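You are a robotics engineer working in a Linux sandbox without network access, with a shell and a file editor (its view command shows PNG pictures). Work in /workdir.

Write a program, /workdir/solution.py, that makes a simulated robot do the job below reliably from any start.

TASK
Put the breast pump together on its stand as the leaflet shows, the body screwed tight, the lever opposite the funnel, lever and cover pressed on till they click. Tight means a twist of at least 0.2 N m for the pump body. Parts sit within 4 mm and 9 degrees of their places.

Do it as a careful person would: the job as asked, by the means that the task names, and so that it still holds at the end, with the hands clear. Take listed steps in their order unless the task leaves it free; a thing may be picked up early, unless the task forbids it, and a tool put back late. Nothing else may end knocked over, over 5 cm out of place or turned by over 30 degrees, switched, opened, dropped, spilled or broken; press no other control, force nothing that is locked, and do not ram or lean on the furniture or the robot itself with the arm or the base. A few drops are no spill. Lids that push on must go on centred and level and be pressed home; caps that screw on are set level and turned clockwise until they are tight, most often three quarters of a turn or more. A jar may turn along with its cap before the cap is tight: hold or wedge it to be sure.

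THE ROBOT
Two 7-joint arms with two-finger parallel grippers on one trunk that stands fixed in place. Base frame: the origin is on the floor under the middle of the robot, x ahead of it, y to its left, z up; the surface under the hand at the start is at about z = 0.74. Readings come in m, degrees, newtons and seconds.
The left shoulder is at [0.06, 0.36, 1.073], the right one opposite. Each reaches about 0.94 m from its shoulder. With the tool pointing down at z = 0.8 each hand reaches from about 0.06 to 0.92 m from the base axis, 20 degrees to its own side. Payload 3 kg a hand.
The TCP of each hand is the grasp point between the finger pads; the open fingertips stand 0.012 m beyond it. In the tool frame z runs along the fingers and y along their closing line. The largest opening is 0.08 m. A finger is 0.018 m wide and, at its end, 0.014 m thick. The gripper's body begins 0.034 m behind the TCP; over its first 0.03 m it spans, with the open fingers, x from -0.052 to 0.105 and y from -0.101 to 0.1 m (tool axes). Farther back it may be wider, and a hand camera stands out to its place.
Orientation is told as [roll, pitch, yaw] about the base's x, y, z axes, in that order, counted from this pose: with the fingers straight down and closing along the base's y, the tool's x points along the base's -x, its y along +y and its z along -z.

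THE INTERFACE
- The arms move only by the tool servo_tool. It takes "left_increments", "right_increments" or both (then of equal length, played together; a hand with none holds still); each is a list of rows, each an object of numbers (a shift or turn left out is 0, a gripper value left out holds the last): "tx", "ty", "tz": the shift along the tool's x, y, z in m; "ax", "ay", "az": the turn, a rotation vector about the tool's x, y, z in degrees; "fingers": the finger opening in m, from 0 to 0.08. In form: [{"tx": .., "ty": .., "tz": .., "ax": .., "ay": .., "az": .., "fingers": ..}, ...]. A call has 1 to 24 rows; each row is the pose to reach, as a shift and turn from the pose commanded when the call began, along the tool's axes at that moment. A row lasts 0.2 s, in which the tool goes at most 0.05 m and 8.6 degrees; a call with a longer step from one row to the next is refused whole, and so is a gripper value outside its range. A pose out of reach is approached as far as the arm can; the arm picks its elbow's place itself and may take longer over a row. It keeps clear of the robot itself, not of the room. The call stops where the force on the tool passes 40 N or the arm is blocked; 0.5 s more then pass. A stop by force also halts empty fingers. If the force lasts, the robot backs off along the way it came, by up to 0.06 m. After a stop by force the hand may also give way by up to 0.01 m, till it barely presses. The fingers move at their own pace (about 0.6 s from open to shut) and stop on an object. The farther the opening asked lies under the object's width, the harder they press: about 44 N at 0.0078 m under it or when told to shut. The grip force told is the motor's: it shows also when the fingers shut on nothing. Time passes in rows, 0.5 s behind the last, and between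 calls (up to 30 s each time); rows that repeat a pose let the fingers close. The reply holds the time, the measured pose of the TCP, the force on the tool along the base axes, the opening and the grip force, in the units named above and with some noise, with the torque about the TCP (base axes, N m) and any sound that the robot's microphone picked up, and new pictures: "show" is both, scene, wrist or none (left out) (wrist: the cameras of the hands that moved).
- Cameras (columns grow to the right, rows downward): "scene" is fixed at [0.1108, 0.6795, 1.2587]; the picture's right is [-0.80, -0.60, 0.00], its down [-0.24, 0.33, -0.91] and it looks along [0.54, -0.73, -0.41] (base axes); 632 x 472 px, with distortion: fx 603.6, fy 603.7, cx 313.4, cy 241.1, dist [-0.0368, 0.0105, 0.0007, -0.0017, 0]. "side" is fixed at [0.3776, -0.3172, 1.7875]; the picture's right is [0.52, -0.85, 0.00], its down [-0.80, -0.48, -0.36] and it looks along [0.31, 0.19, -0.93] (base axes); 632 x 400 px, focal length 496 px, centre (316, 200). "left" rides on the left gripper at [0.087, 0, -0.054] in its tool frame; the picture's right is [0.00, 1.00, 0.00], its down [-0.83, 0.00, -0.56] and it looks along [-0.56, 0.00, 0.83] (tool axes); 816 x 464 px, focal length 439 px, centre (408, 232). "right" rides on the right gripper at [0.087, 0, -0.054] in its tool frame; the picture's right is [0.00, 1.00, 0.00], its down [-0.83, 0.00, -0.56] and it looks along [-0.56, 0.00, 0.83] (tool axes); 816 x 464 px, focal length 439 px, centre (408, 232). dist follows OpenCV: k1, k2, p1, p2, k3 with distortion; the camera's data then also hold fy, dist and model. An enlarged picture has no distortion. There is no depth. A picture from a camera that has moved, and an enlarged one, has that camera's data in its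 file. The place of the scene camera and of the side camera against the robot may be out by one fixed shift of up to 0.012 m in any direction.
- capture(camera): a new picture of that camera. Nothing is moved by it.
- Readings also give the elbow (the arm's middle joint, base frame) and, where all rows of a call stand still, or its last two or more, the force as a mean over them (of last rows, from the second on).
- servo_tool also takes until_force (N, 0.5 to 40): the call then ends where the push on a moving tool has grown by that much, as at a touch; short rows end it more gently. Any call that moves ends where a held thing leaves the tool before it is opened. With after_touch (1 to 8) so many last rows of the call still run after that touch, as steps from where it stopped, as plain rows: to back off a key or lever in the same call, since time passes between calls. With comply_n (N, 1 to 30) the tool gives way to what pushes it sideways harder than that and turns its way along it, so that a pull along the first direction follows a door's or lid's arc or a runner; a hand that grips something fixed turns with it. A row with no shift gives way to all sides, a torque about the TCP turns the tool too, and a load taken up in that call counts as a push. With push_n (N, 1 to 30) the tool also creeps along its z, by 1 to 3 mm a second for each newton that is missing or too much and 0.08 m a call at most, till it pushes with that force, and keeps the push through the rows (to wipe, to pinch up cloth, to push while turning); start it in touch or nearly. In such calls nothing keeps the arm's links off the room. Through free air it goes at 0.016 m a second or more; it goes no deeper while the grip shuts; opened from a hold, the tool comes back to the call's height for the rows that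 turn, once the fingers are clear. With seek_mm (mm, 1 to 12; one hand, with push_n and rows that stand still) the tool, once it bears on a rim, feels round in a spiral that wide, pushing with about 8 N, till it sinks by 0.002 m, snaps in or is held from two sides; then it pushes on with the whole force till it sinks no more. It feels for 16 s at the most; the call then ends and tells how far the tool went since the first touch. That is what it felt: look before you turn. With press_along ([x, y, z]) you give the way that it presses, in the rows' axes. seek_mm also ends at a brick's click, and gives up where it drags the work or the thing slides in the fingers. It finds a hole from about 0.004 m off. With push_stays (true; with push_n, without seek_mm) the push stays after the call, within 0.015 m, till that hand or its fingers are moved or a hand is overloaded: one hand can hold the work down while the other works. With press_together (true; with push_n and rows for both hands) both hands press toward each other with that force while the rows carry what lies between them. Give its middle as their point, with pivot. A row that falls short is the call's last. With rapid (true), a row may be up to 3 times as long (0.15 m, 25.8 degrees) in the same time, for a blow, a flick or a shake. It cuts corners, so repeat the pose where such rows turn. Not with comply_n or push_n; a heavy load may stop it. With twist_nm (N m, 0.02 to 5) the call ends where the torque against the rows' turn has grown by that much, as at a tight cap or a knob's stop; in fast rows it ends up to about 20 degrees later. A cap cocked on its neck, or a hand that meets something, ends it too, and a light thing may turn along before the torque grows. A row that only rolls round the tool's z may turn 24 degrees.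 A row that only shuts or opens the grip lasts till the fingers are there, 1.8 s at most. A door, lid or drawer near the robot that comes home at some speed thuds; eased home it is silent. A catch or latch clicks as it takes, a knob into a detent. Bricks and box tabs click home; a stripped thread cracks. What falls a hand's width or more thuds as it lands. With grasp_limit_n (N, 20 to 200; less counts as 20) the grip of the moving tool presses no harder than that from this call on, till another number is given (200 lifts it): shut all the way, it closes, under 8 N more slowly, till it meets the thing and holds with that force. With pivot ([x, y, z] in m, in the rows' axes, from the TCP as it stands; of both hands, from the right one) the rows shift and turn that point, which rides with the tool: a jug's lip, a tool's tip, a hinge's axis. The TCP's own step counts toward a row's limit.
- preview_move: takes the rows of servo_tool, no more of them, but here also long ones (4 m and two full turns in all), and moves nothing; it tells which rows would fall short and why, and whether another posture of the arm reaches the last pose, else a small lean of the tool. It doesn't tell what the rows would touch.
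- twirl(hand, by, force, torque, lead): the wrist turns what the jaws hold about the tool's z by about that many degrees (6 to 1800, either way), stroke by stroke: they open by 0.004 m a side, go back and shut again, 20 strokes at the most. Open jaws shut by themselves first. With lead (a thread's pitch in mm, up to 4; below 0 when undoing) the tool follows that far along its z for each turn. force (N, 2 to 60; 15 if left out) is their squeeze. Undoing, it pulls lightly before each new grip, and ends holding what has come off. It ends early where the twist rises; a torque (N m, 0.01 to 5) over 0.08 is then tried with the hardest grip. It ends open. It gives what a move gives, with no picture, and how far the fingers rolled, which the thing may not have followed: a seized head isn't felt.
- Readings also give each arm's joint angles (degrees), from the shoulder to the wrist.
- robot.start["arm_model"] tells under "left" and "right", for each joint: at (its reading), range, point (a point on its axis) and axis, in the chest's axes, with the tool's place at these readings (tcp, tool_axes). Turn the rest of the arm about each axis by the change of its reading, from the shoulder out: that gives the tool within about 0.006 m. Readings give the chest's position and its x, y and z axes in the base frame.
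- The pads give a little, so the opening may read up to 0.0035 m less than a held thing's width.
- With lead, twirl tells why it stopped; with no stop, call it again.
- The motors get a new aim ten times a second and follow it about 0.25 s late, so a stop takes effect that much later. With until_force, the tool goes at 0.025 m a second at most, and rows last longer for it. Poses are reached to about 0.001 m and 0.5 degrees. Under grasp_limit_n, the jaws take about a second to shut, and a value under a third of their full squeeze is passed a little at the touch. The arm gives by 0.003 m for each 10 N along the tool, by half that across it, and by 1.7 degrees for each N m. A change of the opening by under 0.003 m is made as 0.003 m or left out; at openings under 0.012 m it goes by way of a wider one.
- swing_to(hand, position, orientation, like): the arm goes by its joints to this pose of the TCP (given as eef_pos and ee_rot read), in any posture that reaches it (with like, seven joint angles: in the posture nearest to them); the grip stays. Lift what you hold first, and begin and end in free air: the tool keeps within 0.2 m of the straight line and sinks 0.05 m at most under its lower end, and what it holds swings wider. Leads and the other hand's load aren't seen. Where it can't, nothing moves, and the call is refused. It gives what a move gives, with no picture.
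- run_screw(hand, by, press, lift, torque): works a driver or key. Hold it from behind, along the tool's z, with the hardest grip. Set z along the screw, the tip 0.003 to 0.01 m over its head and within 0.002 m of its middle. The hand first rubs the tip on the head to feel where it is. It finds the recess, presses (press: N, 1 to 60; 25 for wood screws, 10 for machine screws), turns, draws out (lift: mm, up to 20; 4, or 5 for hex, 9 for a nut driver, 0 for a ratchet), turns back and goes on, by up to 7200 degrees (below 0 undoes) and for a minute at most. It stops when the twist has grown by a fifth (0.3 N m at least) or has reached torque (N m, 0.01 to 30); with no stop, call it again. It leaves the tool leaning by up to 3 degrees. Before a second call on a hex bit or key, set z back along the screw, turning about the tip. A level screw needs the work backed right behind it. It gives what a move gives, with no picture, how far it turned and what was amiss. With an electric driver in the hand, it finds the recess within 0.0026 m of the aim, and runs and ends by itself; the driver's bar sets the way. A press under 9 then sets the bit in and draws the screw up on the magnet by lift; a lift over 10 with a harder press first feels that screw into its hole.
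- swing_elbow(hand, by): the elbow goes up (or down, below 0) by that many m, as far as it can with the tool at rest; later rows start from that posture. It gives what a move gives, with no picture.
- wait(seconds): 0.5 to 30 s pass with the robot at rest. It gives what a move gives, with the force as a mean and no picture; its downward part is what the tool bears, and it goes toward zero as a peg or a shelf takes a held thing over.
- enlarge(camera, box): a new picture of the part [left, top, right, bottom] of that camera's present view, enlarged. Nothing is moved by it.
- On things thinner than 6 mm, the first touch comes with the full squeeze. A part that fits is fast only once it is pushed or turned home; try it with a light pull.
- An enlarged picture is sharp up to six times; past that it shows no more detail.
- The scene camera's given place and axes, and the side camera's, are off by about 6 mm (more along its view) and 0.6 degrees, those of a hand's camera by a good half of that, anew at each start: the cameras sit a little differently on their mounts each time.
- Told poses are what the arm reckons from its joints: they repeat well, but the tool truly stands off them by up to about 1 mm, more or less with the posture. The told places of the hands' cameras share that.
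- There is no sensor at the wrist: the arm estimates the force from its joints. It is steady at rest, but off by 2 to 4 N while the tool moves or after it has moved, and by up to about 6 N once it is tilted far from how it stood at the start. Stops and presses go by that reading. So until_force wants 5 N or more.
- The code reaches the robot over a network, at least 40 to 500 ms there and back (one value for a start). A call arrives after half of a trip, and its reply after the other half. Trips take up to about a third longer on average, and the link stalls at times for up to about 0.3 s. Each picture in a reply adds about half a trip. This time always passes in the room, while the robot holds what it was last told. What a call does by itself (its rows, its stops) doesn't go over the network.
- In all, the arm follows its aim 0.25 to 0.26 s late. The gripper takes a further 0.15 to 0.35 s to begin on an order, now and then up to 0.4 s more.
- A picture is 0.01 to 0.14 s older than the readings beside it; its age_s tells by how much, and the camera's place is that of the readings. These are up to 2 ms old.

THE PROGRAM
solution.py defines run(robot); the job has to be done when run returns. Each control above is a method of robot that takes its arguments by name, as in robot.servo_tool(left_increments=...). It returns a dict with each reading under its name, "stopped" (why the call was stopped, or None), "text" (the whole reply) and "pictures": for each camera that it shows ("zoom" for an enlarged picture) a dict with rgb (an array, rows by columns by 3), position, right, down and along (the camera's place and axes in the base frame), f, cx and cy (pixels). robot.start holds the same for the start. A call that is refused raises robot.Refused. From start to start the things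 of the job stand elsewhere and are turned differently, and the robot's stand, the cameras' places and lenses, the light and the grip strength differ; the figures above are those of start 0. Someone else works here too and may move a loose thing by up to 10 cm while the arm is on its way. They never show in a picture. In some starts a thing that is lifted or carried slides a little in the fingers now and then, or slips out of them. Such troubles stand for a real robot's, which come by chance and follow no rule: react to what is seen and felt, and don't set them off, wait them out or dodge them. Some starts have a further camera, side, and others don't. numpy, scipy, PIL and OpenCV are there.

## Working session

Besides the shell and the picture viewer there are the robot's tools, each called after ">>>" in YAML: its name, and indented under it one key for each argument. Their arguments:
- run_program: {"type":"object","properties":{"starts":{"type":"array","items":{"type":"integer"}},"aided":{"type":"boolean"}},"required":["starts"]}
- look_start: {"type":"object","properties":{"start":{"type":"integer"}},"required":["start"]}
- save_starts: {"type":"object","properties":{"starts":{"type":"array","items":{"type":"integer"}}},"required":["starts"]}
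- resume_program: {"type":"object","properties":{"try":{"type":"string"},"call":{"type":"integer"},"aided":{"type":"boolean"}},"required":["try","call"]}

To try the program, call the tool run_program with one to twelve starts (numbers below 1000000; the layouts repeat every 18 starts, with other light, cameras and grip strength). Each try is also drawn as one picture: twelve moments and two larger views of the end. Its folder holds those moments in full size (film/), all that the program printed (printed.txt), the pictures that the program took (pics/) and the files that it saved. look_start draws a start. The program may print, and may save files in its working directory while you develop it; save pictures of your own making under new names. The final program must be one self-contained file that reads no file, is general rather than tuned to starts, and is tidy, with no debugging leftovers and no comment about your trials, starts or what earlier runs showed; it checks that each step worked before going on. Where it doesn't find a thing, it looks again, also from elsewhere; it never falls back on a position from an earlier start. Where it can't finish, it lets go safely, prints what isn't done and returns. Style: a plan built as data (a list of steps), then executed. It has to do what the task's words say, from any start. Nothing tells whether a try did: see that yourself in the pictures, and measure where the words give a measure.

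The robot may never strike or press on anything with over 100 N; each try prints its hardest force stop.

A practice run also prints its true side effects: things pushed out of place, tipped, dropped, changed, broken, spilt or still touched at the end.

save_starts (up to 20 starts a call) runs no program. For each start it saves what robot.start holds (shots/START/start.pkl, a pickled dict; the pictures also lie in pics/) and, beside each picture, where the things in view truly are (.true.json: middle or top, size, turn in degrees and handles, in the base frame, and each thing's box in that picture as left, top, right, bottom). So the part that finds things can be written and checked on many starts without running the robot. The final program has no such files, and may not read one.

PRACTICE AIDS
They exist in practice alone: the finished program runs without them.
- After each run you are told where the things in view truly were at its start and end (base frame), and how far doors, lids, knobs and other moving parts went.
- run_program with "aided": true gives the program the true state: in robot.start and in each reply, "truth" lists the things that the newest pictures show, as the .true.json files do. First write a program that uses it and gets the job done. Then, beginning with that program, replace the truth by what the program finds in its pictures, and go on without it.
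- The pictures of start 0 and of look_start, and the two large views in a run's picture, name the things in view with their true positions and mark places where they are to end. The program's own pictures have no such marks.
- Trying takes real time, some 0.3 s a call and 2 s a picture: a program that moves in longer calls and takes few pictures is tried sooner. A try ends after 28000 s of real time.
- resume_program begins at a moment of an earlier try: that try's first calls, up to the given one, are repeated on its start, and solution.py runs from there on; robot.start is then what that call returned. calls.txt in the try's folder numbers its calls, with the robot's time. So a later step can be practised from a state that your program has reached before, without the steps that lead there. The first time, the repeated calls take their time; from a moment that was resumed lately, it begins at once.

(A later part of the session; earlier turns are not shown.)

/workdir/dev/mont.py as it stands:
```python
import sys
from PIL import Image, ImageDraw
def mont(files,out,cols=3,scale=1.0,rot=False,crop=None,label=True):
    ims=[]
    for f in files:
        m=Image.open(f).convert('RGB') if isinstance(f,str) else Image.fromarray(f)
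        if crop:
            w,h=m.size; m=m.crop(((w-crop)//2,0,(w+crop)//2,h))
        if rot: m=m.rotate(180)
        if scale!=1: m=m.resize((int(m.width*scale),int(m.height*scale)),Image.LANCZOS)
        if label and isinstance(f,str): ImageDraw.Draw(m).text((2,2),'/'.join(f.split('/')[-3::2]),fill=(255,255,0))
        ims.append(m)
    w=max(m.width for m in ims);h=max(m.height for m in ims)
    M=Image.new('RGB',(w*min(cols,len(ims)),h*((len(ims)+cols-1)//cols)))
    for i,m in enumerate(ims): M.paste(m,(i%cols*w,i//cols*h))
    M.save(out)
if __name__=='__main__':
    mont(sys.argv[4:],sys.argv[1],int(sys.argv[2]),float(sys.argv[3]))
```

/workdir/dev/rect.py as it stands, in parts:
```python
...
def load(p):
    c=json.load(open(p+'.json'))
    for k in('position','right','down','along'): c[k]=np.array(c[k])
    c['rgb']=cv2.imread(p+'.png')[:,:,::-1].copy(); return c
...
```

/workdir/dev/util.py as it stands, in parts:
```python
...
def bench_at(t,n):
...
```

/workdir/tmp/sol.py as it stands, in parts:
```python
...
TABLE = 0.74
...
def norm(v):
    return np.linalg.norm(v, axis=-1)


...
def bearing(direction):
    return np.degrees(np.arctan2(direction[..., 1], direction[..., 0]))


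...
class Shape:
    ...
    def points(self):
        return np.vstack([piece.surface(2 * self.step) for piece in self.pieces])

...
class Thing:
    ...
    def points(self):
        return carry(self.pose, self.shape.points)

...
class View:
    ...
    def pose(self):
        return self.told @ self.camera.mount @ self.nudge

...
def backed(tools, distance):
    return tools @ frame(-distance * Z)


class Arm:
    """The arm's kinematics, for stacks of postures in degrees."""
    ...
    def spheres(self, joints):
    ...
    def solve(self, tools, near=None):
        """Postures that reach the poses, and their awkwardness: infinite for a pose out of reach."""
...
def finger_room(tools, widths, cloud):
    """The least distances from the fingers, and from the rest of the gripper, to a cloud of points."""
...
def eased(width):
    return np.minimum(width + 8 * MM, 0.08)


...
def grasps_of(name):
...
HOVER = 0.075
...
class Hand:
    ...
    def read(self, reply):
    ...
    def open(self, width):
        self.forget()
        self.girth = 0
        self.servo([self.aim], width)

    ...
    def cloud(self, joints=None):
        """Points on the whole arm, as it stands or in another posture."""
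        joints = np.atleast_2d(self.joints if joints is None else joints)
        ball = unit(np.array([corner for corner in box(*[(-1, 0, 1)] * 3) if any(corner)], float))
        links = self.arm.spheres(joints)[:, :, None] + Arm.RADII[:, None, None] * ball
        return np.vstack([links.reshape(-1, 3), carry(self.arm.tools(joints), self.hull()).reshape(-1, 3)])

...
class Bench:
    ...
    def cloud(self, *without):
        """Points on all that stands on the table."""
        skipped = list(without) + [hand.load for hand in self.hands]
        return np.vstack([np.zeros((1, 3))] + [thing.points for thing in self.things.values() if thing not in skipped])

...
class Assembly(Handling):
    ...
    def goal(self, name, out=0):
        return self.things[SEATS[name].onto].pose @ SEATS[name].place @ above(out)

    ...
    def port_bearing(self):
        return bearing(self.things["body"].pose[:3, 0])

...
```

```bash
cd /workdir && cat src/h_fetch.py; cat dev/util.py; cat dev/t40.py; cat dev/build.py
```

```text
# ------------------------------------------------------------------ getting a part into the right hand

ROUNDABOUT = 12


def runs(costs):
    """For each grasp, the least cost among those that differ from it only by the turn round the band."""
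    return np.repeat(costs.reshape(-1, len(SPINS)).min(1), len(SPINS))


def cheapest(choices):
    return min(choices, key=lambda choice: choice[0], default=[np.inf])


class Handling(Bench):
    def holder(self):
        return next((hand for hand in self.hands if hand.load), None)

    def taking(self, hand, name, wanted=0, pose=None):
        """What it costs, for each grasp with a finite cost in `wanted`, to take a part from its own pose or another."""
        part, grasps = self.things[name], grasps_of(name)
        tools = (part.pose if pose is None else pose) @ grasps.poses
        slant, roll = angle(tools[:, :3, 2], -Z), np.abs(90 - angle(tools[:, :3, 1], Z))
        costs = np.where((slant < 62) & (roll < 40), (slant / 35) ** 2 + (roll / 20) ** 2, np.inf)
        costs += grasps.costs + np.where(np.isfinite(wanted), 0, np.inf) + 6 * hand.unseen(part.shape, grasps.poses) ** 2
        return self.appraise(hand, tools, opened(grasps.widths), costs, self.cloud(part))

    def setting(self, hand, name, goals):
        """What it costs, for each grasp, to set a part in its place. Several goals differ only by their spin."""
        grasps, cloud = grasps_of(name), self.cloud(self.things[name])
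        costs = self.appraise(hand, goals[0] @ grasps.poses, eased(grasps.widths), grasps.seating, cloud, 0)[1]
        return (runs(costs) if len(goals) > 1 else costs) + grasps.costs

    def unhandiness(self, name, setting, pose):
        """What it costs to take a part from a pose straight to its place, up to the cost of a roundabout way."""
        return min(ROUNDABOUT, *((self.taking(hand, name, costs, pose)[1] + costs).min() for hand, costs in setting.items()))

    def bringing(self, hand, goals, costs=0):
        """The least cost of putting the load at one of the goals, the tool's pose there and the posture before it."""
        tools = goals @ inv(hand.hold)
        joints, costs = self.appraise(hand, tools, eased(hand.girth), costs + np.zeros(len(tools)), self.cloud(), -3 * MM)
        return cheapest(zip(costs + np.abs(joints - hand.joints).max(1) / 300, tools, joints))

    def fetch(self, name, goals, hands):
        """Gets a part into one of the hands so that it can be set at a goal. Returns that hand, its pose and posture."""
        grasps = grasps_of(name)
        for _ in range(8):
            setting = {hand: self.setting(hand, name, goals) if hand in hands else grasps.costs + np.inf
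                       for hand in self.hands}
            hand = self.holder() or self.pick(name, setting)
            if hand:
                held = hand.hold @ grasps.poses[np.isfinite(setting[hand])]
                cost, tool, joints = self.bringing(hand, goals)
                if np.isfinite(cost) and ((norm(held[:, :3, 3]) < 0.015) & (angle(held[:, :3, 2], Z) < 25)).any():
                    return hand, tool, joints
                if not self.hand_over(hand, name, setting[hand.other]):
                    self.put_aside(hand, partial(self.unhandiness, name, setting))
        raise Setback(f"no good hold on the {name} was found")

    def pick(self, name, setting):
        """Picks a part up: to set it in its place, else to pass it on, else to lay it somewhere handier."""
        part, grasps, choices = self.things[name], grasps_of(name), []
        for hand in self.hands:
            joints, costs = self.taking(hand, name, setting[hand])
            k = np.argmin(costs + setting[hand])
            choices.append((costs[k] + setting[hand][k], hand, k, joints[k]))
        for hand in self.hands if cheapest(choices)[0] > ROUNDABOUT else ():
            joints, costs = self.taking(hand, name)
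            order = np.argsort(costs)[:np.isfinite(costs).sum()]
            choices += [(20 + costs[k], hand, k, joints[k]) for k in order[:1]]
            for k in order[grasps.poses[order, 2, 2] > -0.6][:120]:
                taken = self.alongside(name, grasps.poses[k], grasps.widths[k], setting[hand.other]).min()
                choices.append((4 + costs[k] + taken, hand, k, joints[k]))
        cost, hand, k, joints = cheapest(choices)
        log("fetch", name, hand.name, cost, grasps.widths[k], grasps.poses[k][:3, 3] * 1000, grasps.poses[k][:3, 2], [s.min() for s in setting.values()])
        if not np.isfinite(cost):
            raise Unreachable(f"the {name} can't be reached")
        self.travel(hand, backed(part.pose @ grasps.poses[k], HOVER), joints, opened(grasps.widths[k]))
        if not self.inspect(hand, part):
            return None
        self.close_on(hand, part.pose @ grasps.poses[k], grasps.widths[k], part.shape)
        hand.take_on(part)
        up = Z if part.points[:, 2].min() < TABLE + 0.08 else part.pose[:3, 2]
        hand.move(frame(0.012 * up) @ hand.aim, 6 * MM)
        hand.move(hand.arm.toward(hand.aim, hand.joints, 0.05 * up)[0], 0.02)
        self.check_load(hand, self.close_views([hand], part.points))
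        return hand

    def close_on(self, hand, tool, width, shape):
        hand.mishaps.append(tool)
        hand.move(backed(tool, 0.04), opening=opened(width))
        stopped = hand.slide(tool, 5 * MM, until_force=14)
        if stopped and not close_to(hand.tool, tool, 3, 3):
            raise Setback(f"the {hand.name} hand met something on its way to a part")
        hand.grip(width, shape)
        log("grip", hand.width * 1000, width * 1000, difference(tool, hand.tool)[0] * 1000, hand.squeeze)
        if not (0.3 if shape.soft else 0.6) * width - 2 * MM < hand.width < width + 9 * MM:
            hand.open(opened(width))
            raise Setback(f"the {hand.name} hand didn't get hold of a part")
        hand.mishaps.pop()

    def check_load(self, hand, views):
        """Measures how the load sits in the fingers."""
        part, tool = hand.load, hand.tool
        slips = [np.eye(4)] + [turn(tool[:3, 1], tilt, tool[:3, 3]) for tilt in (-12, 12, -25, 25, -45, 45)]
        slips += [frame(sign * 6 * MM * tool[:3, k]) for k in (0, 2) for sign in (-1, 1)]
        slips += [turn(tool[:3, k], tilt, tool[:3, 3]) for k in (0, 2) for tilt in (-15, 15)]
        found = refit([part], LOOSE, views, self.things.values(), slips)
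        log("in hand", found, difference(hand.hold, inv(hand.tool) @ part.pose)[0] * 1000, difference(hand.hold, inv(hand.tool) @ part.pose)[1], shot(views, [part], self))
        if found < 0.33:
            raise Setback("the part in the hand can't be made out")
        hand.take_on(part)

    def alongside(self, name, held, width, costs):
        """Adds to the grasps' costs how near they bring the gripper to one that holds the part already."""
        grasps, costs = grasps_of(name), np.where(costs < costs.min() + 3, costs, np.inf)
        holder = thinned(np.vstack([thing.points for thing in gripper(held, width)]), 7 * MM)
        for back in (0, 0.03):
            live = np.isfinite(costs)
            room = finger_room(backed(grasps.poses[live], back), opened(grasps.widths[live]), holder).min(0)
            costs[live] += np.where(room > 6 * MM, 6 * np.exp(-np.abs(room) / 0.008), np.inf)
        return costs

    def meeting(self, giver, grasp):
        """Where the giver holds its load out so that the other hand can take it by the grasp."""
        taker, held = giver.other, inv(giver.hold)
        across = unit(held[:3, 2] - grasp[:3, 2])
        shared = unit(np.cross(across, np.cross(held[:3, 2] + grasp[:3, 2] + 0.01 * held[:3, 0], across)))
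        local = inv(frame(giver.load.shape.centre, np.c_[np.cross(across, shared), across, shared]))
        level = frame(rotation=np.c_[giver.side * X, -giver.side * Y, -Z])
        turns = np.array([turn(Z, yaw) @ turn(X, roll) @ turn(Y, pitch) @ level @ local
                          for yaw, roll, pitch in box((-30, 0, 30), (-25, 0, 25), (-50, -25, 0, 20))])
        obstacles = cKDTree(self.cloud())
        spots = [spot_ for spot_ in box((0.44, 0.53, 0.62), (-0.18, -0.09, 0, 0.09, 0.18), (0.9, 0.97, 1.08))
                 if obstacles.query(spot_)[0] > 0.11]
        poses = np.concatenate([frame(spot_) @ turns for spot_ in spots])
        tools = poses @ held, poses @ grasp
        (giving, one), (taking, two) = giver.arm.solve(tools[0]), taker.arm.solve(tools[1])
        costs = one + two + taker.arm.solve(backed(tools[1], HOVER), taking)[1] / 4 + 8 * poses[:, 2, 3]
        for k in np.argsort(costs)[:min(600, np.isfinite(costs).sum())]:
            if (giver.arm.gaps(giving[[k]], taker.cloud(taking[k])) > 0.04
                    and self.clearances(giver, giving[[k]], obstacles) > 0.045
                    and self.clearances(taker, taking[[k]], obstacles) > 0.045):
                log("meeting", costs[k], poses[k][:3, 3], giving[k], taking[k])
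                return tools[0][k], giving[k], taking[k]
        return None

    def hand_over(self, giver, name, setting):
        """Passes the load to the other hand, if that can then set it in its place. Tells whether it did."""
        taker, part, grasps = giver.other, giver.load, grasps_of(name)
        costs = self.alongside(name, inv(giver.hold), giver.girth, setting)
        cost, grasp, width = cheapest(zip(costs, grasps.poses, grasps.widths))
        log("hand over", cost, grasp[:3, 0])
        meeting = np.isfinite(cost) and self.meeting(giver, grasp)
        if not meeting:
            return False
        tool, giving, taking = meeting
        self.travel(giver, tool, giving)
        giver.busy = True
        self.travel(taker, backed(part.pose @ grasp, HOVER), taking, opened(width))
        self.check_load(giver, self.close_views([giver, taker], part.points))
        self.close_on(taker, part.pose @ grasp, width, part.shape)
        giver.open(opened(giver.girth))
        taker.take_on(part)
        giver.draw_back(HOVER)
        self.check_load(taker, self.close_views([taker, giver], part.points))
        return True

    def free_spot(self, part):
        """A place on the table that both arms reach well, with room round it."""
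        spots = np.vstack([part.centre[:2], np.mgrid[0.38:0.76:0.01, -0.26:0.27:0.01].reshape(2, -1).T])
        free, inland = cKDTree(self.cloud(part)[:, :2]).query(spots)[0], self.inland(spots)
        reach = np.max([norm(spots - hand.arm.points[0, :2]) for hand in self.hands], axis=0)
        merit = (np.minimum(free, 0.15) + 0.3 * np.minimum(inland, 0.15) - 1.5 * norm(spots - (0.55, 0)) ** 2
                 - 3 * np.maximum(reach - 0.73, 0) - (np.minimum(free, inland) < part.shape.radius + 0.015))
        merit[0] += 0.025
        return frame(np.r_[spots[np.argmax(merit)], TABLE])

    def lay_down(self, hand, tool, joints):
        """Lowers the load till the table bears it, and lets go."""
        part = hand.load
        self.travel(hand, frame(0.07 * Z) @ tool, joints)
        unloaded = hand.force
        hand.move(frame(0.025 * Z) @ tool, 0.015)
        hand.slide(tool, 4 * MM, until_force=14)
        self.push(hand, -Z, 5, unloaded, hand.tool[2, 3] - tool[2, 3] + 3 * MM)
        hand.let_go()
        part.pose = frame((TABLE - part.points[:, 2].min()) * Z) @ part.pose

    def put_aside(self, hand, unhandiness=lambda pose: 0):
        """Lays the load on a free spot: upright if it can, else in another rest, else as it hangs."""
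        shape, spot_, goals, costs = hand.load.shape, self.free_spot(hand.load), [], []
        hanging = frame(rotation=FINGERS_DOWN) @ hand.hold
        hanging = frame(-np.r_[spot(hanging, shape.centre)[:2], carry(hanging, shape.points)[:, 2].min()]) @ hanging
        for rest, spin in itertools.product(shape.rests + [hanging], SPINS[::4]):
            rolls = SPINS if shape.round and rest is not hanging and abs(rest[2, 2]) < 0.999 else SPINS[:1]
            cost = 12 + ROUNDABOUT if rest is hanging else 3 * (rest[2, 2] < 0.999) + unhandiness(spot_ @ spin @ rest)
            goals, costs = goals + list(spot_ @ spin @ rest @ rolls), costs + [cost] * len(rolls)
        slant = angle((goals @ inv(hand.hold))[:, :3, 2], -Z)
        costs = costs + np.where(slant < 65, (slant / 35) ** 2, np.inf)
        cost, tool, joints = self.bringing(hand, goals, costs)
        log("aside", cost, spot_[:3, 3])
        if not np.isfinite(cost):
            raise Setback("there is no room to put a part down")
        self.lay_down(hand, tool, joints)

    def push(self, hand, direction, force, unloaded, farthest):
        """Leans along a direction till the arm bears that force or something clicks."""
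        start, clicks = hand.tool[:3, 3], self.clicks
        for _ in range(25):
            missing, gone = force - (unloaded - hand.force) @ direction, (hand.tool[:3, 3] - start) @ direction
            log("push", force - missing, gone * 1000, "give", (hand.aim - hand.tool)[:3, 3] @ direction * 1000, hand.force - unloaded, hand.width * 1000)
            if missing < 2 or gone > farthest or self.clicks > clicks:
                break
            goal = frame(min(0.33 * missing, 3) * MM * direction) @ hand.aim
            if hand.servo(straight(hand.aim, goal, MM) + [goal] * 2):
                break


import sys,glob,pickle,types,json,time
sys.path.insert(0,'/workdir/dev')
from mont import mont
import rect
def source(pat='[a-y]_*.py'): return ''.join(open(f).read() for f in sorted(glob.glob('/workdir/src/'+pat)))
open('/workdir/tmp/sol.py','w').write(source()+'\nLOG=[]\ndef log(*a): LOG.append(a)\n'); sys.path.insert(0,'/workdir/tmp')
import sol
from sol import *
np.set_printoptions(precision=2,suppress=True,linewidth=200)
HANDS=('left','right')
def short(n): return n.split()[-1]
def truth(s): return {short(k):v for k,v in rect.truth(s%18).items()}
def draw(view,things,others=(),up=1,crop=None):
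    im=cv2.resize(np.ascontiguousarray(view.picture['rgb']),None,fx=up,fy=up,interpolation=cv2.INTER_CUBIC)
    P=[]
    for t in things:
        tr=Trace(t,view,list(things)+list(others),2*MM)
        if not len(tr.local): continue
        for p,s in zip(tr.pixels,tr.support()):
            q=((p+.5)*up-.5).round().astype(int); im[q[1]:q[1]+2,q[0]:q[0]+2]=(0,255,0) if s>.4 else (255,0,0);P.append(q)
    if crop and P:
        c=(np.min(P,0)+np.max(P,0))/2; h=max(np.ptp(P,axis=0).max()*1.15,40)
        im=cv2.resize(cv2.getRectSubPix(im,(int(h),int(h)),tuple(map(float,c))),(crop,crop),interpolation=cv2.INTER_AREA if h>crop else cv2.INTER_CUBIC)
    return im
def true_poses(n,t):
    sh=SHAPES[n]; c=np.array(t['centre'])
    if t['tilt']<3:
        yaw=t['yaw']+(180 if n=='body' else 90)
        T=turn(Z,yaw); p=c-spot(T,sh.centre); p[2]=t['foot_top_z'][0]; return [frame(p)@T]
    out=[]
    for r in sh.rests:
        if abs(angle(r[:3,2],Z)-t['tilt'])<8:
            for flip in ((180,) if n=='body' else (0,180)):
                T=turn(Z,t['yaw']+flip-bearing(r[:3,0]))@r; out.append(frame([c[0],c[1],TABLE])@T)
    return out
def tool_of(r,h): return frame(r[h+'_eef_pos'],Rotation.from_euler('xyz',r[h+'_ee_rot'],degrees=True).as_matrix()@np.diag([-1.,1,-1]))
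def load9(s):
    out=pickle.load(open(f'runs/009_start{s}/survey.pkl','rb'));Zs,F=pickle.load(open(f'runs/009_start{s}/zooms.pkl','rb'))
    for z in Zs+F: z[-1]['rgb']=cv2.imdecode(z[-1]['rgb'],1)
    return out,Zs,F
def loadb(s):
    P,M,N=pickle.load(open('tmp/bundle.pkl','rb'))[s]
    out,Zs,F=load9(s); cams={h:Camera(M[h]) for h in HANDS}
    th={n:Thing(SHAPES[n],p) for n,p in P.items()}
    zv=[(short(n),View(p,cams[h],fingers(tool_of(out[k],h),.08))) for k,h,n,p in Zs]
    for (n,v),g in zip(zv,N): v.nudge=g
    wide=[View(out[k]['pictures'][h],cams[h],fingers(tool_of(out[k],h),.08)) for k in range(1,5) for h in HANDS]
    return th,zv,wide,cams,out,F
def world(s):
    T=truth(s); W={n:Thing(SHAPES[n],true_poses(n,t)[0]) for n,t in T.items()}
    if 'leaflet' not in W: W['leaflet']=Thing(SHAPES['leaflet'],frame((.97,.1,TABLE)))
    return W
def replay(t):
    """call number -> picture dict, and the states"""
    st,S=pickle.load(open(f'runs/{t}/states.pkl','rb'))
    calls=[l.split() for l in open(f'runs/{t}/calls.txt') if l[0].isdigit()]
    ns=[int(c[0]) for c in calls if c[3] in('enlarge','capture')]
    fs=[f for f in sorted(glob.glob(f'runs/{t}/pics/*.png'),key=lambda f:int(f.split('/')[-1].split('_')[0])) if '/000_' not in f]
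    return dict(zip(ns[-len(fs):],fs)),S,st
def view_at(R,n,play=FIXED):
    P,S,st=R; d=json.load(open(P[n][:-3]+'json')); d['rgb']=cv2.imread(P[n])[...,::-1].copy(); s=S[n-1]
    k=int(np.argmin([norm(spot(h['aim'],np.array([.087,0,-.054]))-d['position']) for h in s['hands']]))
    h,o=s['hands'][k],s['hands'][1-k]
    return View(d,Camera(h['mount']),fingers(h.get('tool',h['aim']),h.get('width',.035))+gripper(o.get('tool',o['aim']),o.get('width',.035)),play)
def things_at(R,n): return {k:Thing(SHAPES[k],p) for k,p in R[1][n]['things'].items()}
def bench_at(t,n):
    st,S=pickle.load(open(f'runs/{t}/states.pkl','rb')); s=S[n]
    for h in HANDS: st['pictures'][h]['rgb']=np.zeros((464,816,3),np.uint8)
    j=Assembly(types.SimpleNamespace(start=st,Refused=KeyError))
    j.things={k:Thing(SHAPES[k],p) for k,p in s['things'].items()}; j.pump=s['pump']
    j.fitter=j.hands[s['extra']['fitter']=='right']
    top=np.zeros(CELLS[::-1]); top[50:520,50:300]=1; j.table_top=ndimage.distance_transform_edt(top)*CELL
    for h,d in zip(j.hands,s['hands']):
        h.aim,h.camera.mount,h.hold,h.busy,h.tool,h.width,h.joints=(d[k] for k in('aim','mount','hold','busy','tool','width','joints'))
        h.girth=d.get('girth',0); h.load=j.things[d['load'][0]] if d['load'] else None
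    return j
from util import *
j=bench_at('049_start109',634); h=j.hands[0]
st,S=pickle.load(open('runs/049_start109/states.pkl','rb'))
last=None
for n in sorted(S):
    if 'body' in S[n]['pump'] and n>425 and n<700:
        b=bearing(S[n]['things']['body'][:3,0])
        if last is None or abs(b-last)>2: print(n,round(b,1)); last=b
body=j.things['body']
for hand in j.hands:
  for b in range(0,360,15):
    port=frame(body.pose[:3,3])@turn(Z,b+5)@PORT
    tools=np.array([port@grip_pose(47,a,0,0) for a in AROUND])
    q,c=hand.arm.solve(tools); q2,c2=hand.arm.solve(backed(tools,.1),q)
    print(hand.name,b+5,np.isfinite(c).sum(),np.isfinite(c2).sum(),np.sort(c+c2)[1].round(1),q[np.argmin(c)].round(),q2[np.argmin(c)].round())
"""build.py [-r try call] [-e experiment.py] | final"""
import sys,glob,pickle,base64,zlib,re
src=''.join(open(f).read() for f in sorted(glob.glob('/workdir/src/[a-z]_*.py'))); a=sys.argv[1:]
if a==['final']:
    src=''.join(l for l in src.splitlines(True) if not re.match(r'\s*log\(',l) and not l.rstrip().endswith('# dev'))
else:
    src+=open('/workdir/dev/tail.py').read()
    if '-r' in a:
        t,n=a[a.index('-r')+1],int(a[a.index('-r')+2]); st,S=pickle.load(open(f'/workdir/runs/{t}/states.pkl','rb'))
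        src+='RESUME = pickle.loads(zlib.decompress(base64.b64decode(%r)))\n'%base64.b64encode(zlib.compress(pickle.dumps(dict(start=st,state=S[n],n=n))))
    if '-e' in a: src+=open(a[a.index('-e')+1]).read()
compile(src,'s','exec'); open('/workdir/solution.py','w').write(src); print(len(src.splitlines()),'lines')
```

```bash
cd /workdir && cat > dev/t41.py <<'E'
from util import *
j=bench_at('049_start109',634); h=j.hands[0]
g=grasps_of('funnel'); goal=j.goal('funnel'); cloud=j.cloud(j.things['funnel'])
tools=(goal@g.poses)[np.isfinite(g.seating)]; w=eased(g.widths[np.isfinite(g.seating)])
print(len(tools),j.port_bearing(), j.things['body'].pose[:3,3])
there,aw=h.arm.solve(tools); print(aw)
q,b=h.arm.solve(backed(tools,HOVER),there); print(b)
sp=h.arm.spheres(there)
print('obst',(cKDTree(cloud).query(sp)[0]-Arm.RADII).min(1)*1000)
print('table',(sp[...,2]-TABLE-Arm.RADII).min(1)*1000, (sp[...,2]-TABLE-Arm.RADII).argmin(1))
print('other',(norm(sp-h.other.arm.points[0])-Arm.RADII[0]-.04-Arm.RADII).min(1)*1000)
print(finger_room(tools,w,cloud)*1000)
print(there[np.argmin(aw)], sp[np.argmin(aw)])
E
python3 dev/t41.py; cat src/b_shapes.py; cat dev/dry.py
```

```text
48 -146.14350669528488 [ 0.4  -0.05  0.83]
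[0.55 0.55 0.55 0.56 0.57 0.58 0.59 0.6  0.62 0.64 0.66 0.69 0.72 0.75 0.78 0.83 0.89 0.97 1.12 1.38 1.89 2.91  inf  inf  inf  inf  inf 3.02 1.94 1.41 1.13 0.98 0.89 0.83 0.79 0.75 0.72 0.69 0.67
 0.64 0.62 0.61 0.59 0.58 0.57 0.56 0.55 0.55]
[0.56 0.56 0.56 0.57 0.57 0.58 0.59 0.61 0.63 0.64 0.67 0.69 0.72 0.75 0.78 0.82 0.88 0.96 1.08 1.3  1.72 2.56  inf  inf  inf  inf  inf  inf 2.17 1.53 1.2  1.02 0.92 0.86 0.81 0.77 0.74 0.71 0.68
 0.66 0.64 0.62 0.6  0.59 0.58 0.57 0.56 0.56]
obst [155.33 155.33 155.33 155.33 155.33 155.33 155.33 155.33 155.33 155.33 155.33 155.33 155.33 155.33 155.33 155.33 155.33 155.33 155.33 155.33 155.33 155.33 155.33 155.33 155.33 155.33 155.33 155.33
 155.33 155.33 155.33 155.33 155.33 155.33 155.33 155.33 155.33 155.33 155.33 155.33 155.33 155.33 155.33 155.33 155.33 155.33 155.33 155.33]
table [207.8 207.8 207.8 207.8 207.8 207.8 207.8 207.8 207.8 207.8 207.8 207.8 207.8 207.8 207.8 207.8 207.8 207.8 207.8 207.8 207.8 207.8 207.8 207.8 207.8 207.8 207.8 207.8 207.8 207.8 207.8 207.8 207.8
 207.8 207.8 207.8 207.8 207.8 207.8 207.8 207.8 207.8 207.8 207.8 207.8 207.8 207.8 207.8] [0 0 0 0 0 0 0 0 0 0 0 0 0 0 0 0 0 0 0 0 0 0 0 0 0 0 0 0 0 0 0 0 0 0 0 0 0 0 0 0 0 0 0 0 0 0 0 0]
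other [-4.25 -4.25 -4.25 -4.25 -4.25 -4.25 -4.25 -4.25 -4.25 -4.25 -4.25 -4.25 -4.25 -4.25 -4.25 -4.25 -4.25 -4.25 -4.25 -4.25 -4.25 -4.25 -4.25 -4.25 -4.25 -4.25 -4.25 -4.25 -4.25 -4.25 -4.25 -4.25 -4.25
 -4.25 -4.25 -4.25 -4.25 -4.25 -4.25 -4.25 -4.25 -4.25 -4.25 -4.25 -4.25 -4.25 -4.25 -4.25]
[[50. 50. 50. 50. 50. 50. 50. 50. 50. 50. 50. 50. 50. 50. 50. 50. 50. 50. 50. 50. 50. 50. 50. 50. 50. 50. 50. 50. 50. 50. 50. 50. 50. 50. 50. 50. 50. 50. 50. 50. 50. 50. 50. 50. 50. 50. 50. 50.]
 [50. 50. 50. 50. 50. 50. 50. 50. 50. 50. 50. 50. 50. 50. 50. 50. 50. 50. 50. 50. 50. 50. 50. 50. 50. 50. 50. 50. 50. 50. 50. 50. 50. 50. 50. 50. 50. 50. 50. 50. 50. 50. 50. 50. 50. 50. 50. 50.]]
[ 69.61  16.63   2.52 120.68 -47.98  68.01 -45.28] [[ 0.06  0.36  1.07]
 [ 0.08  0.32  1.22]
 [ 0.09  0.28  1.38]
 [ 0.07  0.18  1.35]
 [ 0.16  0.22  1.35]
 [ 0.15  0.1   1.36]
 [ 0.16  0.06  1.32]
 [ 0.15  0.03  1.26]
 [ 0.13  0.01  1.19]
 [ 0.13 -0.03  1.13]
 [ 0.15 -0.08  1.09]
 [ 0.18 -0.09  1.11]
 [ 0.21 -0.11  1.13]
 [ 0.24 -0.16  1.05]
 [ 0.21 -0.18  1.08]
 [ 0.19 -0.2   1.1 ]]
# ------------------------------------------------------------------ the parts

PORT = frame(np.array([52, 0, 69.2]) * MM) @ turn(Y, 45)
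HANDLE = [(-23.2, 15.9), (-37, 15.1), (-48.8, 7), (-57, -9.6), (-61, -33.6), (-60.5, -55), (-63.7, -72)]

SHAPES = {
    "leaflet": Shape([Hull(box((-96, -92), (-210, 210), (3,)) + box((64, 68), (-210, 210), (265,))),
                      Hull(box((-94, 96), (-210, 210), (0, 2)))], "white", round=False, step=6 * MM),
    "block": Shape([Hull(box((-28, 28), (-90, 90), (0, 22)))], "wood", round=False, step=3 * MM),
    "post": Shape([Hull(box((-34, 34), (-38, 38), (0, 8))), Lathe([(0, 8), (21, 8), (21, 92), (19.5, 94), (0, 94)])],
                  "wood", round=False, step=2.5 * MM),
    "stand": Shape([Lathe([(0, 0), (57.8, 0), (57.9, 6.5), (32, 10), (32, 44.6), (30.8, 46), (29.5, 46), (27.1, 42.5),
                           (27.1, 12), (0, 12)])], "purple", step=3 * MM),
    "bottle": Shape([Lathe([(0, 0), (23.5, 0), (26.5, 3.3), (26.5, 68.5), (25.2, 71.5), (18.5, 80), (18.5, 94), (16, 94),
                            (16, 80), (0, 80)])], "white", soft=True),
    "valve": Shape([Lathe([(0, 0), (13.7, 0), (15.2, 2), (15.2, 12), (18, 12), (18, 14), (8, 14), (8, 23.5), (5.9, 24),
                           (5.9, 3), (0, 3)])], "yellow", step=1.5 * MM),
    "body": Shape([Lathe([(20, 0), (23.4, 0), (23.4, 16.7), (22, 18), (13, 18), (13, 58), (25, 58), (25, 70), (22, 70),
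                          (22, 80), (18.9, 80), (18.9, 62), (9, 62), (9, 16), (20, 16)]),
                   Lathe([(0, -56.5), (12.5, -56.5), (12.5, -20), (13.4, -20), (13.4, 0), (11.7, 0), (10.1, -2.5),
                          (10.1, -20), (0, -20)], PORT)], "white", round=False),
    "diaphragm": Shape([Lathe([(0, 0), (16.3, 0), (18.2, 2.5), (18.2, 16), (21.5, 16), (21.5, 23), (20.5, 24),
                               (16.4, 24), (14, 19.7), (14, 4.3), (0, 4.3)])], "green", soft=True),
    "stem": Shape([Lathe([(0, 0), (13.3, 0), (13.3, 3), (6, 3), (6, 41.2), (3.7, 45.7), (0, 45.7)])],
                  "yellow", step=1.5 * MM),
    "lever": Shape([Lathe([(23.4, 0), (25.5, 0), (25.5, 21.3), (24, 22.8), (6.8, 22.8), (6.8, 19), (22.3, 19), (22.3, 2)])]
                   + band(HANDLE, 8.2, 16), "purple", round=False),
    "funnel": Shape([Lathe([(7.4, 0), (8.5, 0), (9.8, 2), (9.8, 18), (12.5, 18), (12.5, 30.5), (27.9, 51), (29.9, 51),
                            (29.9, 53), (27.9, 53), (27.9, 59), (26, 59), (26, 53), (7.4, 29)])], "white"),
    "cushion": Shape([Lathe([(4.5, 0), (5.9, 0), (6.8, 1.6), (6.8, 14), (24.4, 37.4), (24.4, 44), (22, 44), (22, 40),
                             (4.5, 17)])], "pink", soft=True),
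    "cover": Shape([Lathe([(28.5, 0), (31, 0), (31, 9), (30, 10), (9, 10), (9, 22), (7.5, 24), (0, 24), (0, 7),
                           (28.5, 7)])], "white"),
}
FIXTURES = ("leaflet", "block", "post")
PERCHES = {"lever": [frame((21 * MM, 0, 75 * MM))]}

# The gripper in the tool's axes. A finger is drawn with its pad at y = 0.
PAD = Shape([Hull(box((-8.4, 8.4), (0, 9.5), (-5.2, 9.7)) + box((-6.1, 6.1), (0, 9.5), (12,)))], step=0.7 * MM)
FINGER = Shape([Hull(box((-9, 9), (0, 14.5), (-5.5, 10)) + box((-7, 7), (0, 14.5), (12,))),
                Hull(box((-9, 9), (8.5, 16), (-5.5,)) + box((-10.5, 10.5), (12, 26), (-21, -36)))])
PALM = Shape([Hull(box((-18, 18), (-101, 101), (-34,)) + box((-27, 27), (-104, 104), (-80, -102))),
              Hull(box((-53, -27), (-22, 22), (-84, -44))),
              Hull(box((72,), (-14, 14), (-62,)) + box((94,), (-14, 14), (-46,)) + box((108,), (-14, 14), (-67,))
                   + box((87,), (-14, 14), (-83,))),
              Hull(box((82,), (-7, 7), (-76, -64)) + box((25,), (-7, 7), (-102, -90))),
              Lathe([(0, -150), (46, -150), (46, -100), (33, -92), (0, -92)]),
              Hull(box((-25, 25), (-90, 90), (-135, -102)))], step=4 * MM)


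def fingers(tool, width, shape=FINGER):
    return [Thing(shape, tool @ turn(Z, side) @ frame(Y * width / 2)) for side in (0, 180)]


def gripper(tool, width):
    return fingers(tool, width) + [Thing(PALM, tool)]


from util import *
import traceback
def fmt(x):
    if isinstance(x,(float,np.floating)): return '%.3g'%x
    if isinstance(x,(list,tuple)): return '('+' '.join(map(fmt,x))+')'
    if isinstance(x,np.ndarray): return '['+' '.join('%g'%round(v,1 if abs(x).max()>1.5 else 2) for v in x.ravel())+']'
    return str(x)
sol._S={'last':{'left_grasp_force':0,'right_grasp_force':0}}; sol.tru=lambda *a,**k:None; sol.shot=lambda *a:''
class Dry(Assembly):
    def __init__(s,n):
        st=pickle.load(open(f'shots/{n}/start.pkl','rb')); super().__init__(types.SimpleNamespace(start=st,Refused=KeyError))
        s.things=world(n)
        P=pickle.load(open('tmp/layouts.pkl','rb'))[n]
        for k,p in P.items(): s.things[k].pose=p
        top=np.zeros(CELLS[::-1]); top[50:520,50:290]=1; s.table_top=ndimage.distance_transform_edt(top)*CELL
    def call(s,control,**a):
        for h in s.hands:
            if control=='swing_to' and a['hand']==h.name: h.joints=np.array(a['like']); h.tool=tool_pose(a['position'],a['orientation'])
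            for r in a.get(h.name+'_increments',[]):
                h.tool=h.aim@twist(np.array([r['tx'],r['ty'],r['tz'],r['ax']*DEG,r['ay']*DEG,r['az']*DEG]))
                h.joints=h.arm.solve(h.tool[None],h.joints)[0][0]
                if 'fingers' in r: h.width=r['fingers'] or h.girth
            if h.load: h.load.pose=h.tool@h.hold
        s.clicks=1
        return dict(stopped='torque' if 'twist_nm' in a else None)
    def inspect(s,*a): return True
    def close_views(s,*a): return []
    def check_load(s,*a): return 1
    def measure(s,*a): pass
    def glance(s,*a): pass
    def review(s,name,*a):
        p,h=s.things[name],s.home(name); p.pose=frame(h[:3,3],(turn_onto(p.pose[:3,2],h[:3,2])@p.pose)[:3,:3])
    def push(s,*a,**k): pass
    def tighten(s,h,o): s.stroke(h,40); return True
    def survey(s): pass
def play(j,n):
    sol.LOG.clear(); t0=time.time(); p='stand'
    try:
        for a,p in [('set_out','stand')]+[('insert',p) for p in ('bottle','valve','body')]+[('screw','body'),('face','body')]+[('insert',p) for p in ('diaphragm','stem','lever','funnel','cushion','cover')]:
            for h in j.hands: h.busy=False
            getattr(j,a)(p)
        res='ok'
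    except Setback as e: res='FAIL %s %s %s'%(p,e,[f.name for f in traceback.extract_tb(e.__traceback__)][1:])
    out=[]
    for l in sol.LOG:
        if l[0]=='fetch': out.append('%s:%s%.0f'%(l[1][:3],l[2][0],l[3]))
        elif l[0] in('screw','face'): out.append('%s:%s%.0f@%d'%(l[0],l[2][0],l[1],l[3]))
        elif l[0]=='aside': out.append('ASIDE%.0f'%l[1])
        elif l[0]=='spot': out.append(fmt(l[1][:2]))
        elif l[0]=='meeting': out.append('m')
        elif l[0]=='watch' and not np.isfinite(l[2]): out.append('NOWATCH')
    print(n,res,*out,'%.0fs'%(time.time()-t0),flush=True)
if __name__=='__main__':
  for n in eval(sys.argv[1]): play(Dry(n),n)
```

```bash
cd /workdir && cat > dev/t42.py <<'E'
from util import *
import re,os
for d in sorted(glob.glob('runs/04[189]_start*')):
    try: st,S=pickle.load(open(d+'/states.pkl','rb'))
    except Exception as e: print(d,e); continue
    txt=open(d+'/printed.txt').read()
    f=[l for l in txt.splitlines() if ' face ' in l and 'STEP' not in l]
    out={}
    for n in sorted(S):
        p=S[n]['pump']
        if 'body' in p and p[-1] not in out and p[-1]!='body': out[p[-1]]=int(bearing(S[n]['things']['body'][:3,0])%360); c=S[n]['things']['stand'][:2,3]
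    print(d[5:],c,f[-1][:70] if f else '',out)
E
python3 dev/t42.py
```

```text
041_start46 [0.59 0.07]  {'diaphragm': 40, 'stem': 40, 'lever': 41, 'funnel': 41, 'cushion': 43, 'cover': 43}
041_start50 [ 0.58 -0.15]  {'diaphragm': 79, 'stem': 80, 'lever': 80, 'funnel': 81, 'cushion': 79, 'cover': 80}
041_start51 [ 0.65 -0.04]  {'diaphragm': 199, 'stem': 199, 'lever': 199, 'funnel': 200, 'cushion': 200, 'cover': 202}
041_start53 [ 0.44 -0.13]  {'diaphragm': 185, 'stem': 185, 'lever': 184, 'funnel': 185, 'cushion': 184, 'cover': 185}
041_start57 [ 0.56 -0.13]  {'diaphragm': 184, 'stem': 184, 'lever': 185, 'funnel': 185, 'cushion': 184, 'cover': 184}
041_start59 [ 0.39 -0.02]  {'diaphragm': 200, 'stem': 200, 'lever': 200, 'funnel': 201, 'cushion': 202, 'cover': 202}
041_start60 [ 0.5  -0.12]  {'diaphragm': 184, 'stem': 184, 'lever': 184, 'funnel': 185, 'cushion': 185, 'cover': 185}
041_start61 [ 0.5  -0.13]  {'diaphragm': 185, 'stem': 185, 'lever': 185, 'funnel': 187, 'cushion': 184, 'cover': 186}
041_start62 [0.48 0.05]  {'diaphragm': 54, 'stem': 54, 'lever': 54, 'funnel': 51, 'cushion': 49, 'cover': 50}
041_start63 [ 0.45 -0.02]  {'diaphragm': 200, 'stem': 200, 'lever': 197, 'funnel': 197, 'cushion': 196, 'cover': 197}
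041_start64 [0.51 0.09]  {'diaphragm': 25, 'stem': 25, 'lever': 25, 'funnel': 25, 'cushion': 23, 'cover': 23}
041_start65 [0.52 0.11]  {'diaphragm': 40, 'stem': 40, 'lever': 41, 'funnel': 41, 'cushion': 40, 'cover': 39}
048_start76 [0.61 0.12]  {'diaphragm': 199, 'stem': 199, 'lever': 199, 'funnel': 199, 'cushion': 200, 'cover': 202}
048_start85 [0.38 0.  ]  {'diaphragm': 199, 'stem': 199, 'lever': 198, 'funnel': 199}
048_start86 [ 0.58 -0.15]  {'diaphragm': 80, 'stem': 80, 'lever': 79, 'funnel': 80, 'cushion': 80, 'cover': 81}
048_start87 [ 0.65 -0.04]  {'diaphragm': 199}
048_start88 [0.4  0.03]  {'diaphragm': 214, 'stem': 215, 'lever': 214, 'funnel': 215, 'cushion': 215, 'cover': 214}
048_start89 [ 0.44 -0.13]  {'diaphragm': 184, 'stem': 185, 'lever': 184, 'funnel': 184, 'cushion': 184, 'cover': 185}
048_start90 [ 0.44 -0.04]  {'diaphragm': 199, 'stem': 199, 'lever': 198, 'funnel': 199, 'cushion': 199, 'cover': 203}
048_start91 [ 0.41 -0.07]  {'diaphragm': 203, 'stem': 203, 'lever': 203, 'funnel': 203, 'cushion': 204, 'cover': 206}
048_start95 [ 0.39 -0.02]  {'diaphragm': 199, 'stem': 199, 'lever': 199, 'funnel': 198, 'cushion': 197, 'cover': 200}
048_start96 [ 0.5  -0.12]  {'diaphragm': 184, 'stem': 184, 'lever': 184, 'funnel': 184, 'cushion': 184, 'cover': 188}
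048_start97 [ 0.5  -0.13]  {'diaphragm': 185, 'stem': 185, 'lever': 185, 'funnel': 185, 'cushion': 187, 'cover': 188}
048_start99 [ 0.45 -0.02]  {'diaphragm': 200, 'stem': 200, 'lever': 200, 'funnel': 201, 'cushion': 202, 'cover': 203}
049_start100 [0.59 0.07]  {'diaphragm': 40, 'stem': 40, 'lever': 39, 'funnel': 39, 'cushion': 39, 'cover': 39}
049_start101 [0.52 0.11]  {'diaphragm': 40, 'stem': 40, 'lever': 39, 'funnel': 39, 'cushion': 39, 'cover': 37}
049_start102 [ 0.38 -0.13]  {'diaphragm': 20, 'stem': 20, 'lever': 19, 'funnel': 18, 'cushion': 18, 'cover': 18}
049_start103 [0.38 0.  ]  {'diaphragm': 199, 'stem': 200, 'lever': 199, 'funnel': 199, 'cushion': 197, 'cover': 198}
049_start104 [ 0.58 -0.15] Not done: insert body, screw body, face body, insert diaphragm, insert {'diaphragm': 80, 'stem': 80}
049_start105 [ 0.65 -0.04]  {'diaphragm': 199, 'stem': 199, 'lever': 199, 'funnel': 202, 'cushion': 204, 'cover': 208}
049_start106 [0.4  0.03]  {'diaphragm': 55, 'stem': 55, 'lever': 55, 'funnel': 55, 'cushion': 54, 'cover': 54}
049_start107 [ 0.44 -0.13]  {'diaphragm': 184, 'stem': 185, 'lever': 184, 'funnel': 185, 'cushion': 185, 'cover': 187}
049_start108 [ 0.44 -0.04]  {'diaphragm': 199, 'stem': 199, 'lever': 198, 'funnel': 198, 'cushion': 199, 'cover': 199}
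049_start109 [ 0.4  -0.05]  {'diaphragm': 214, 'stem': 214, 'lever': 213}
049_start113 [ 0.39 -0.02]  {'diaphragm': 5, 'stem': 5, 'lever': 4, 'funnel': 4, 'cushion': 4, 'cover': 5}
049_start117 [ 0.45 -0.02]  {'diaphragm': 197, 'stem': 197, 'lever': 194, 'funnel': 195, 'cushion': 193, 'cover': 194}
```

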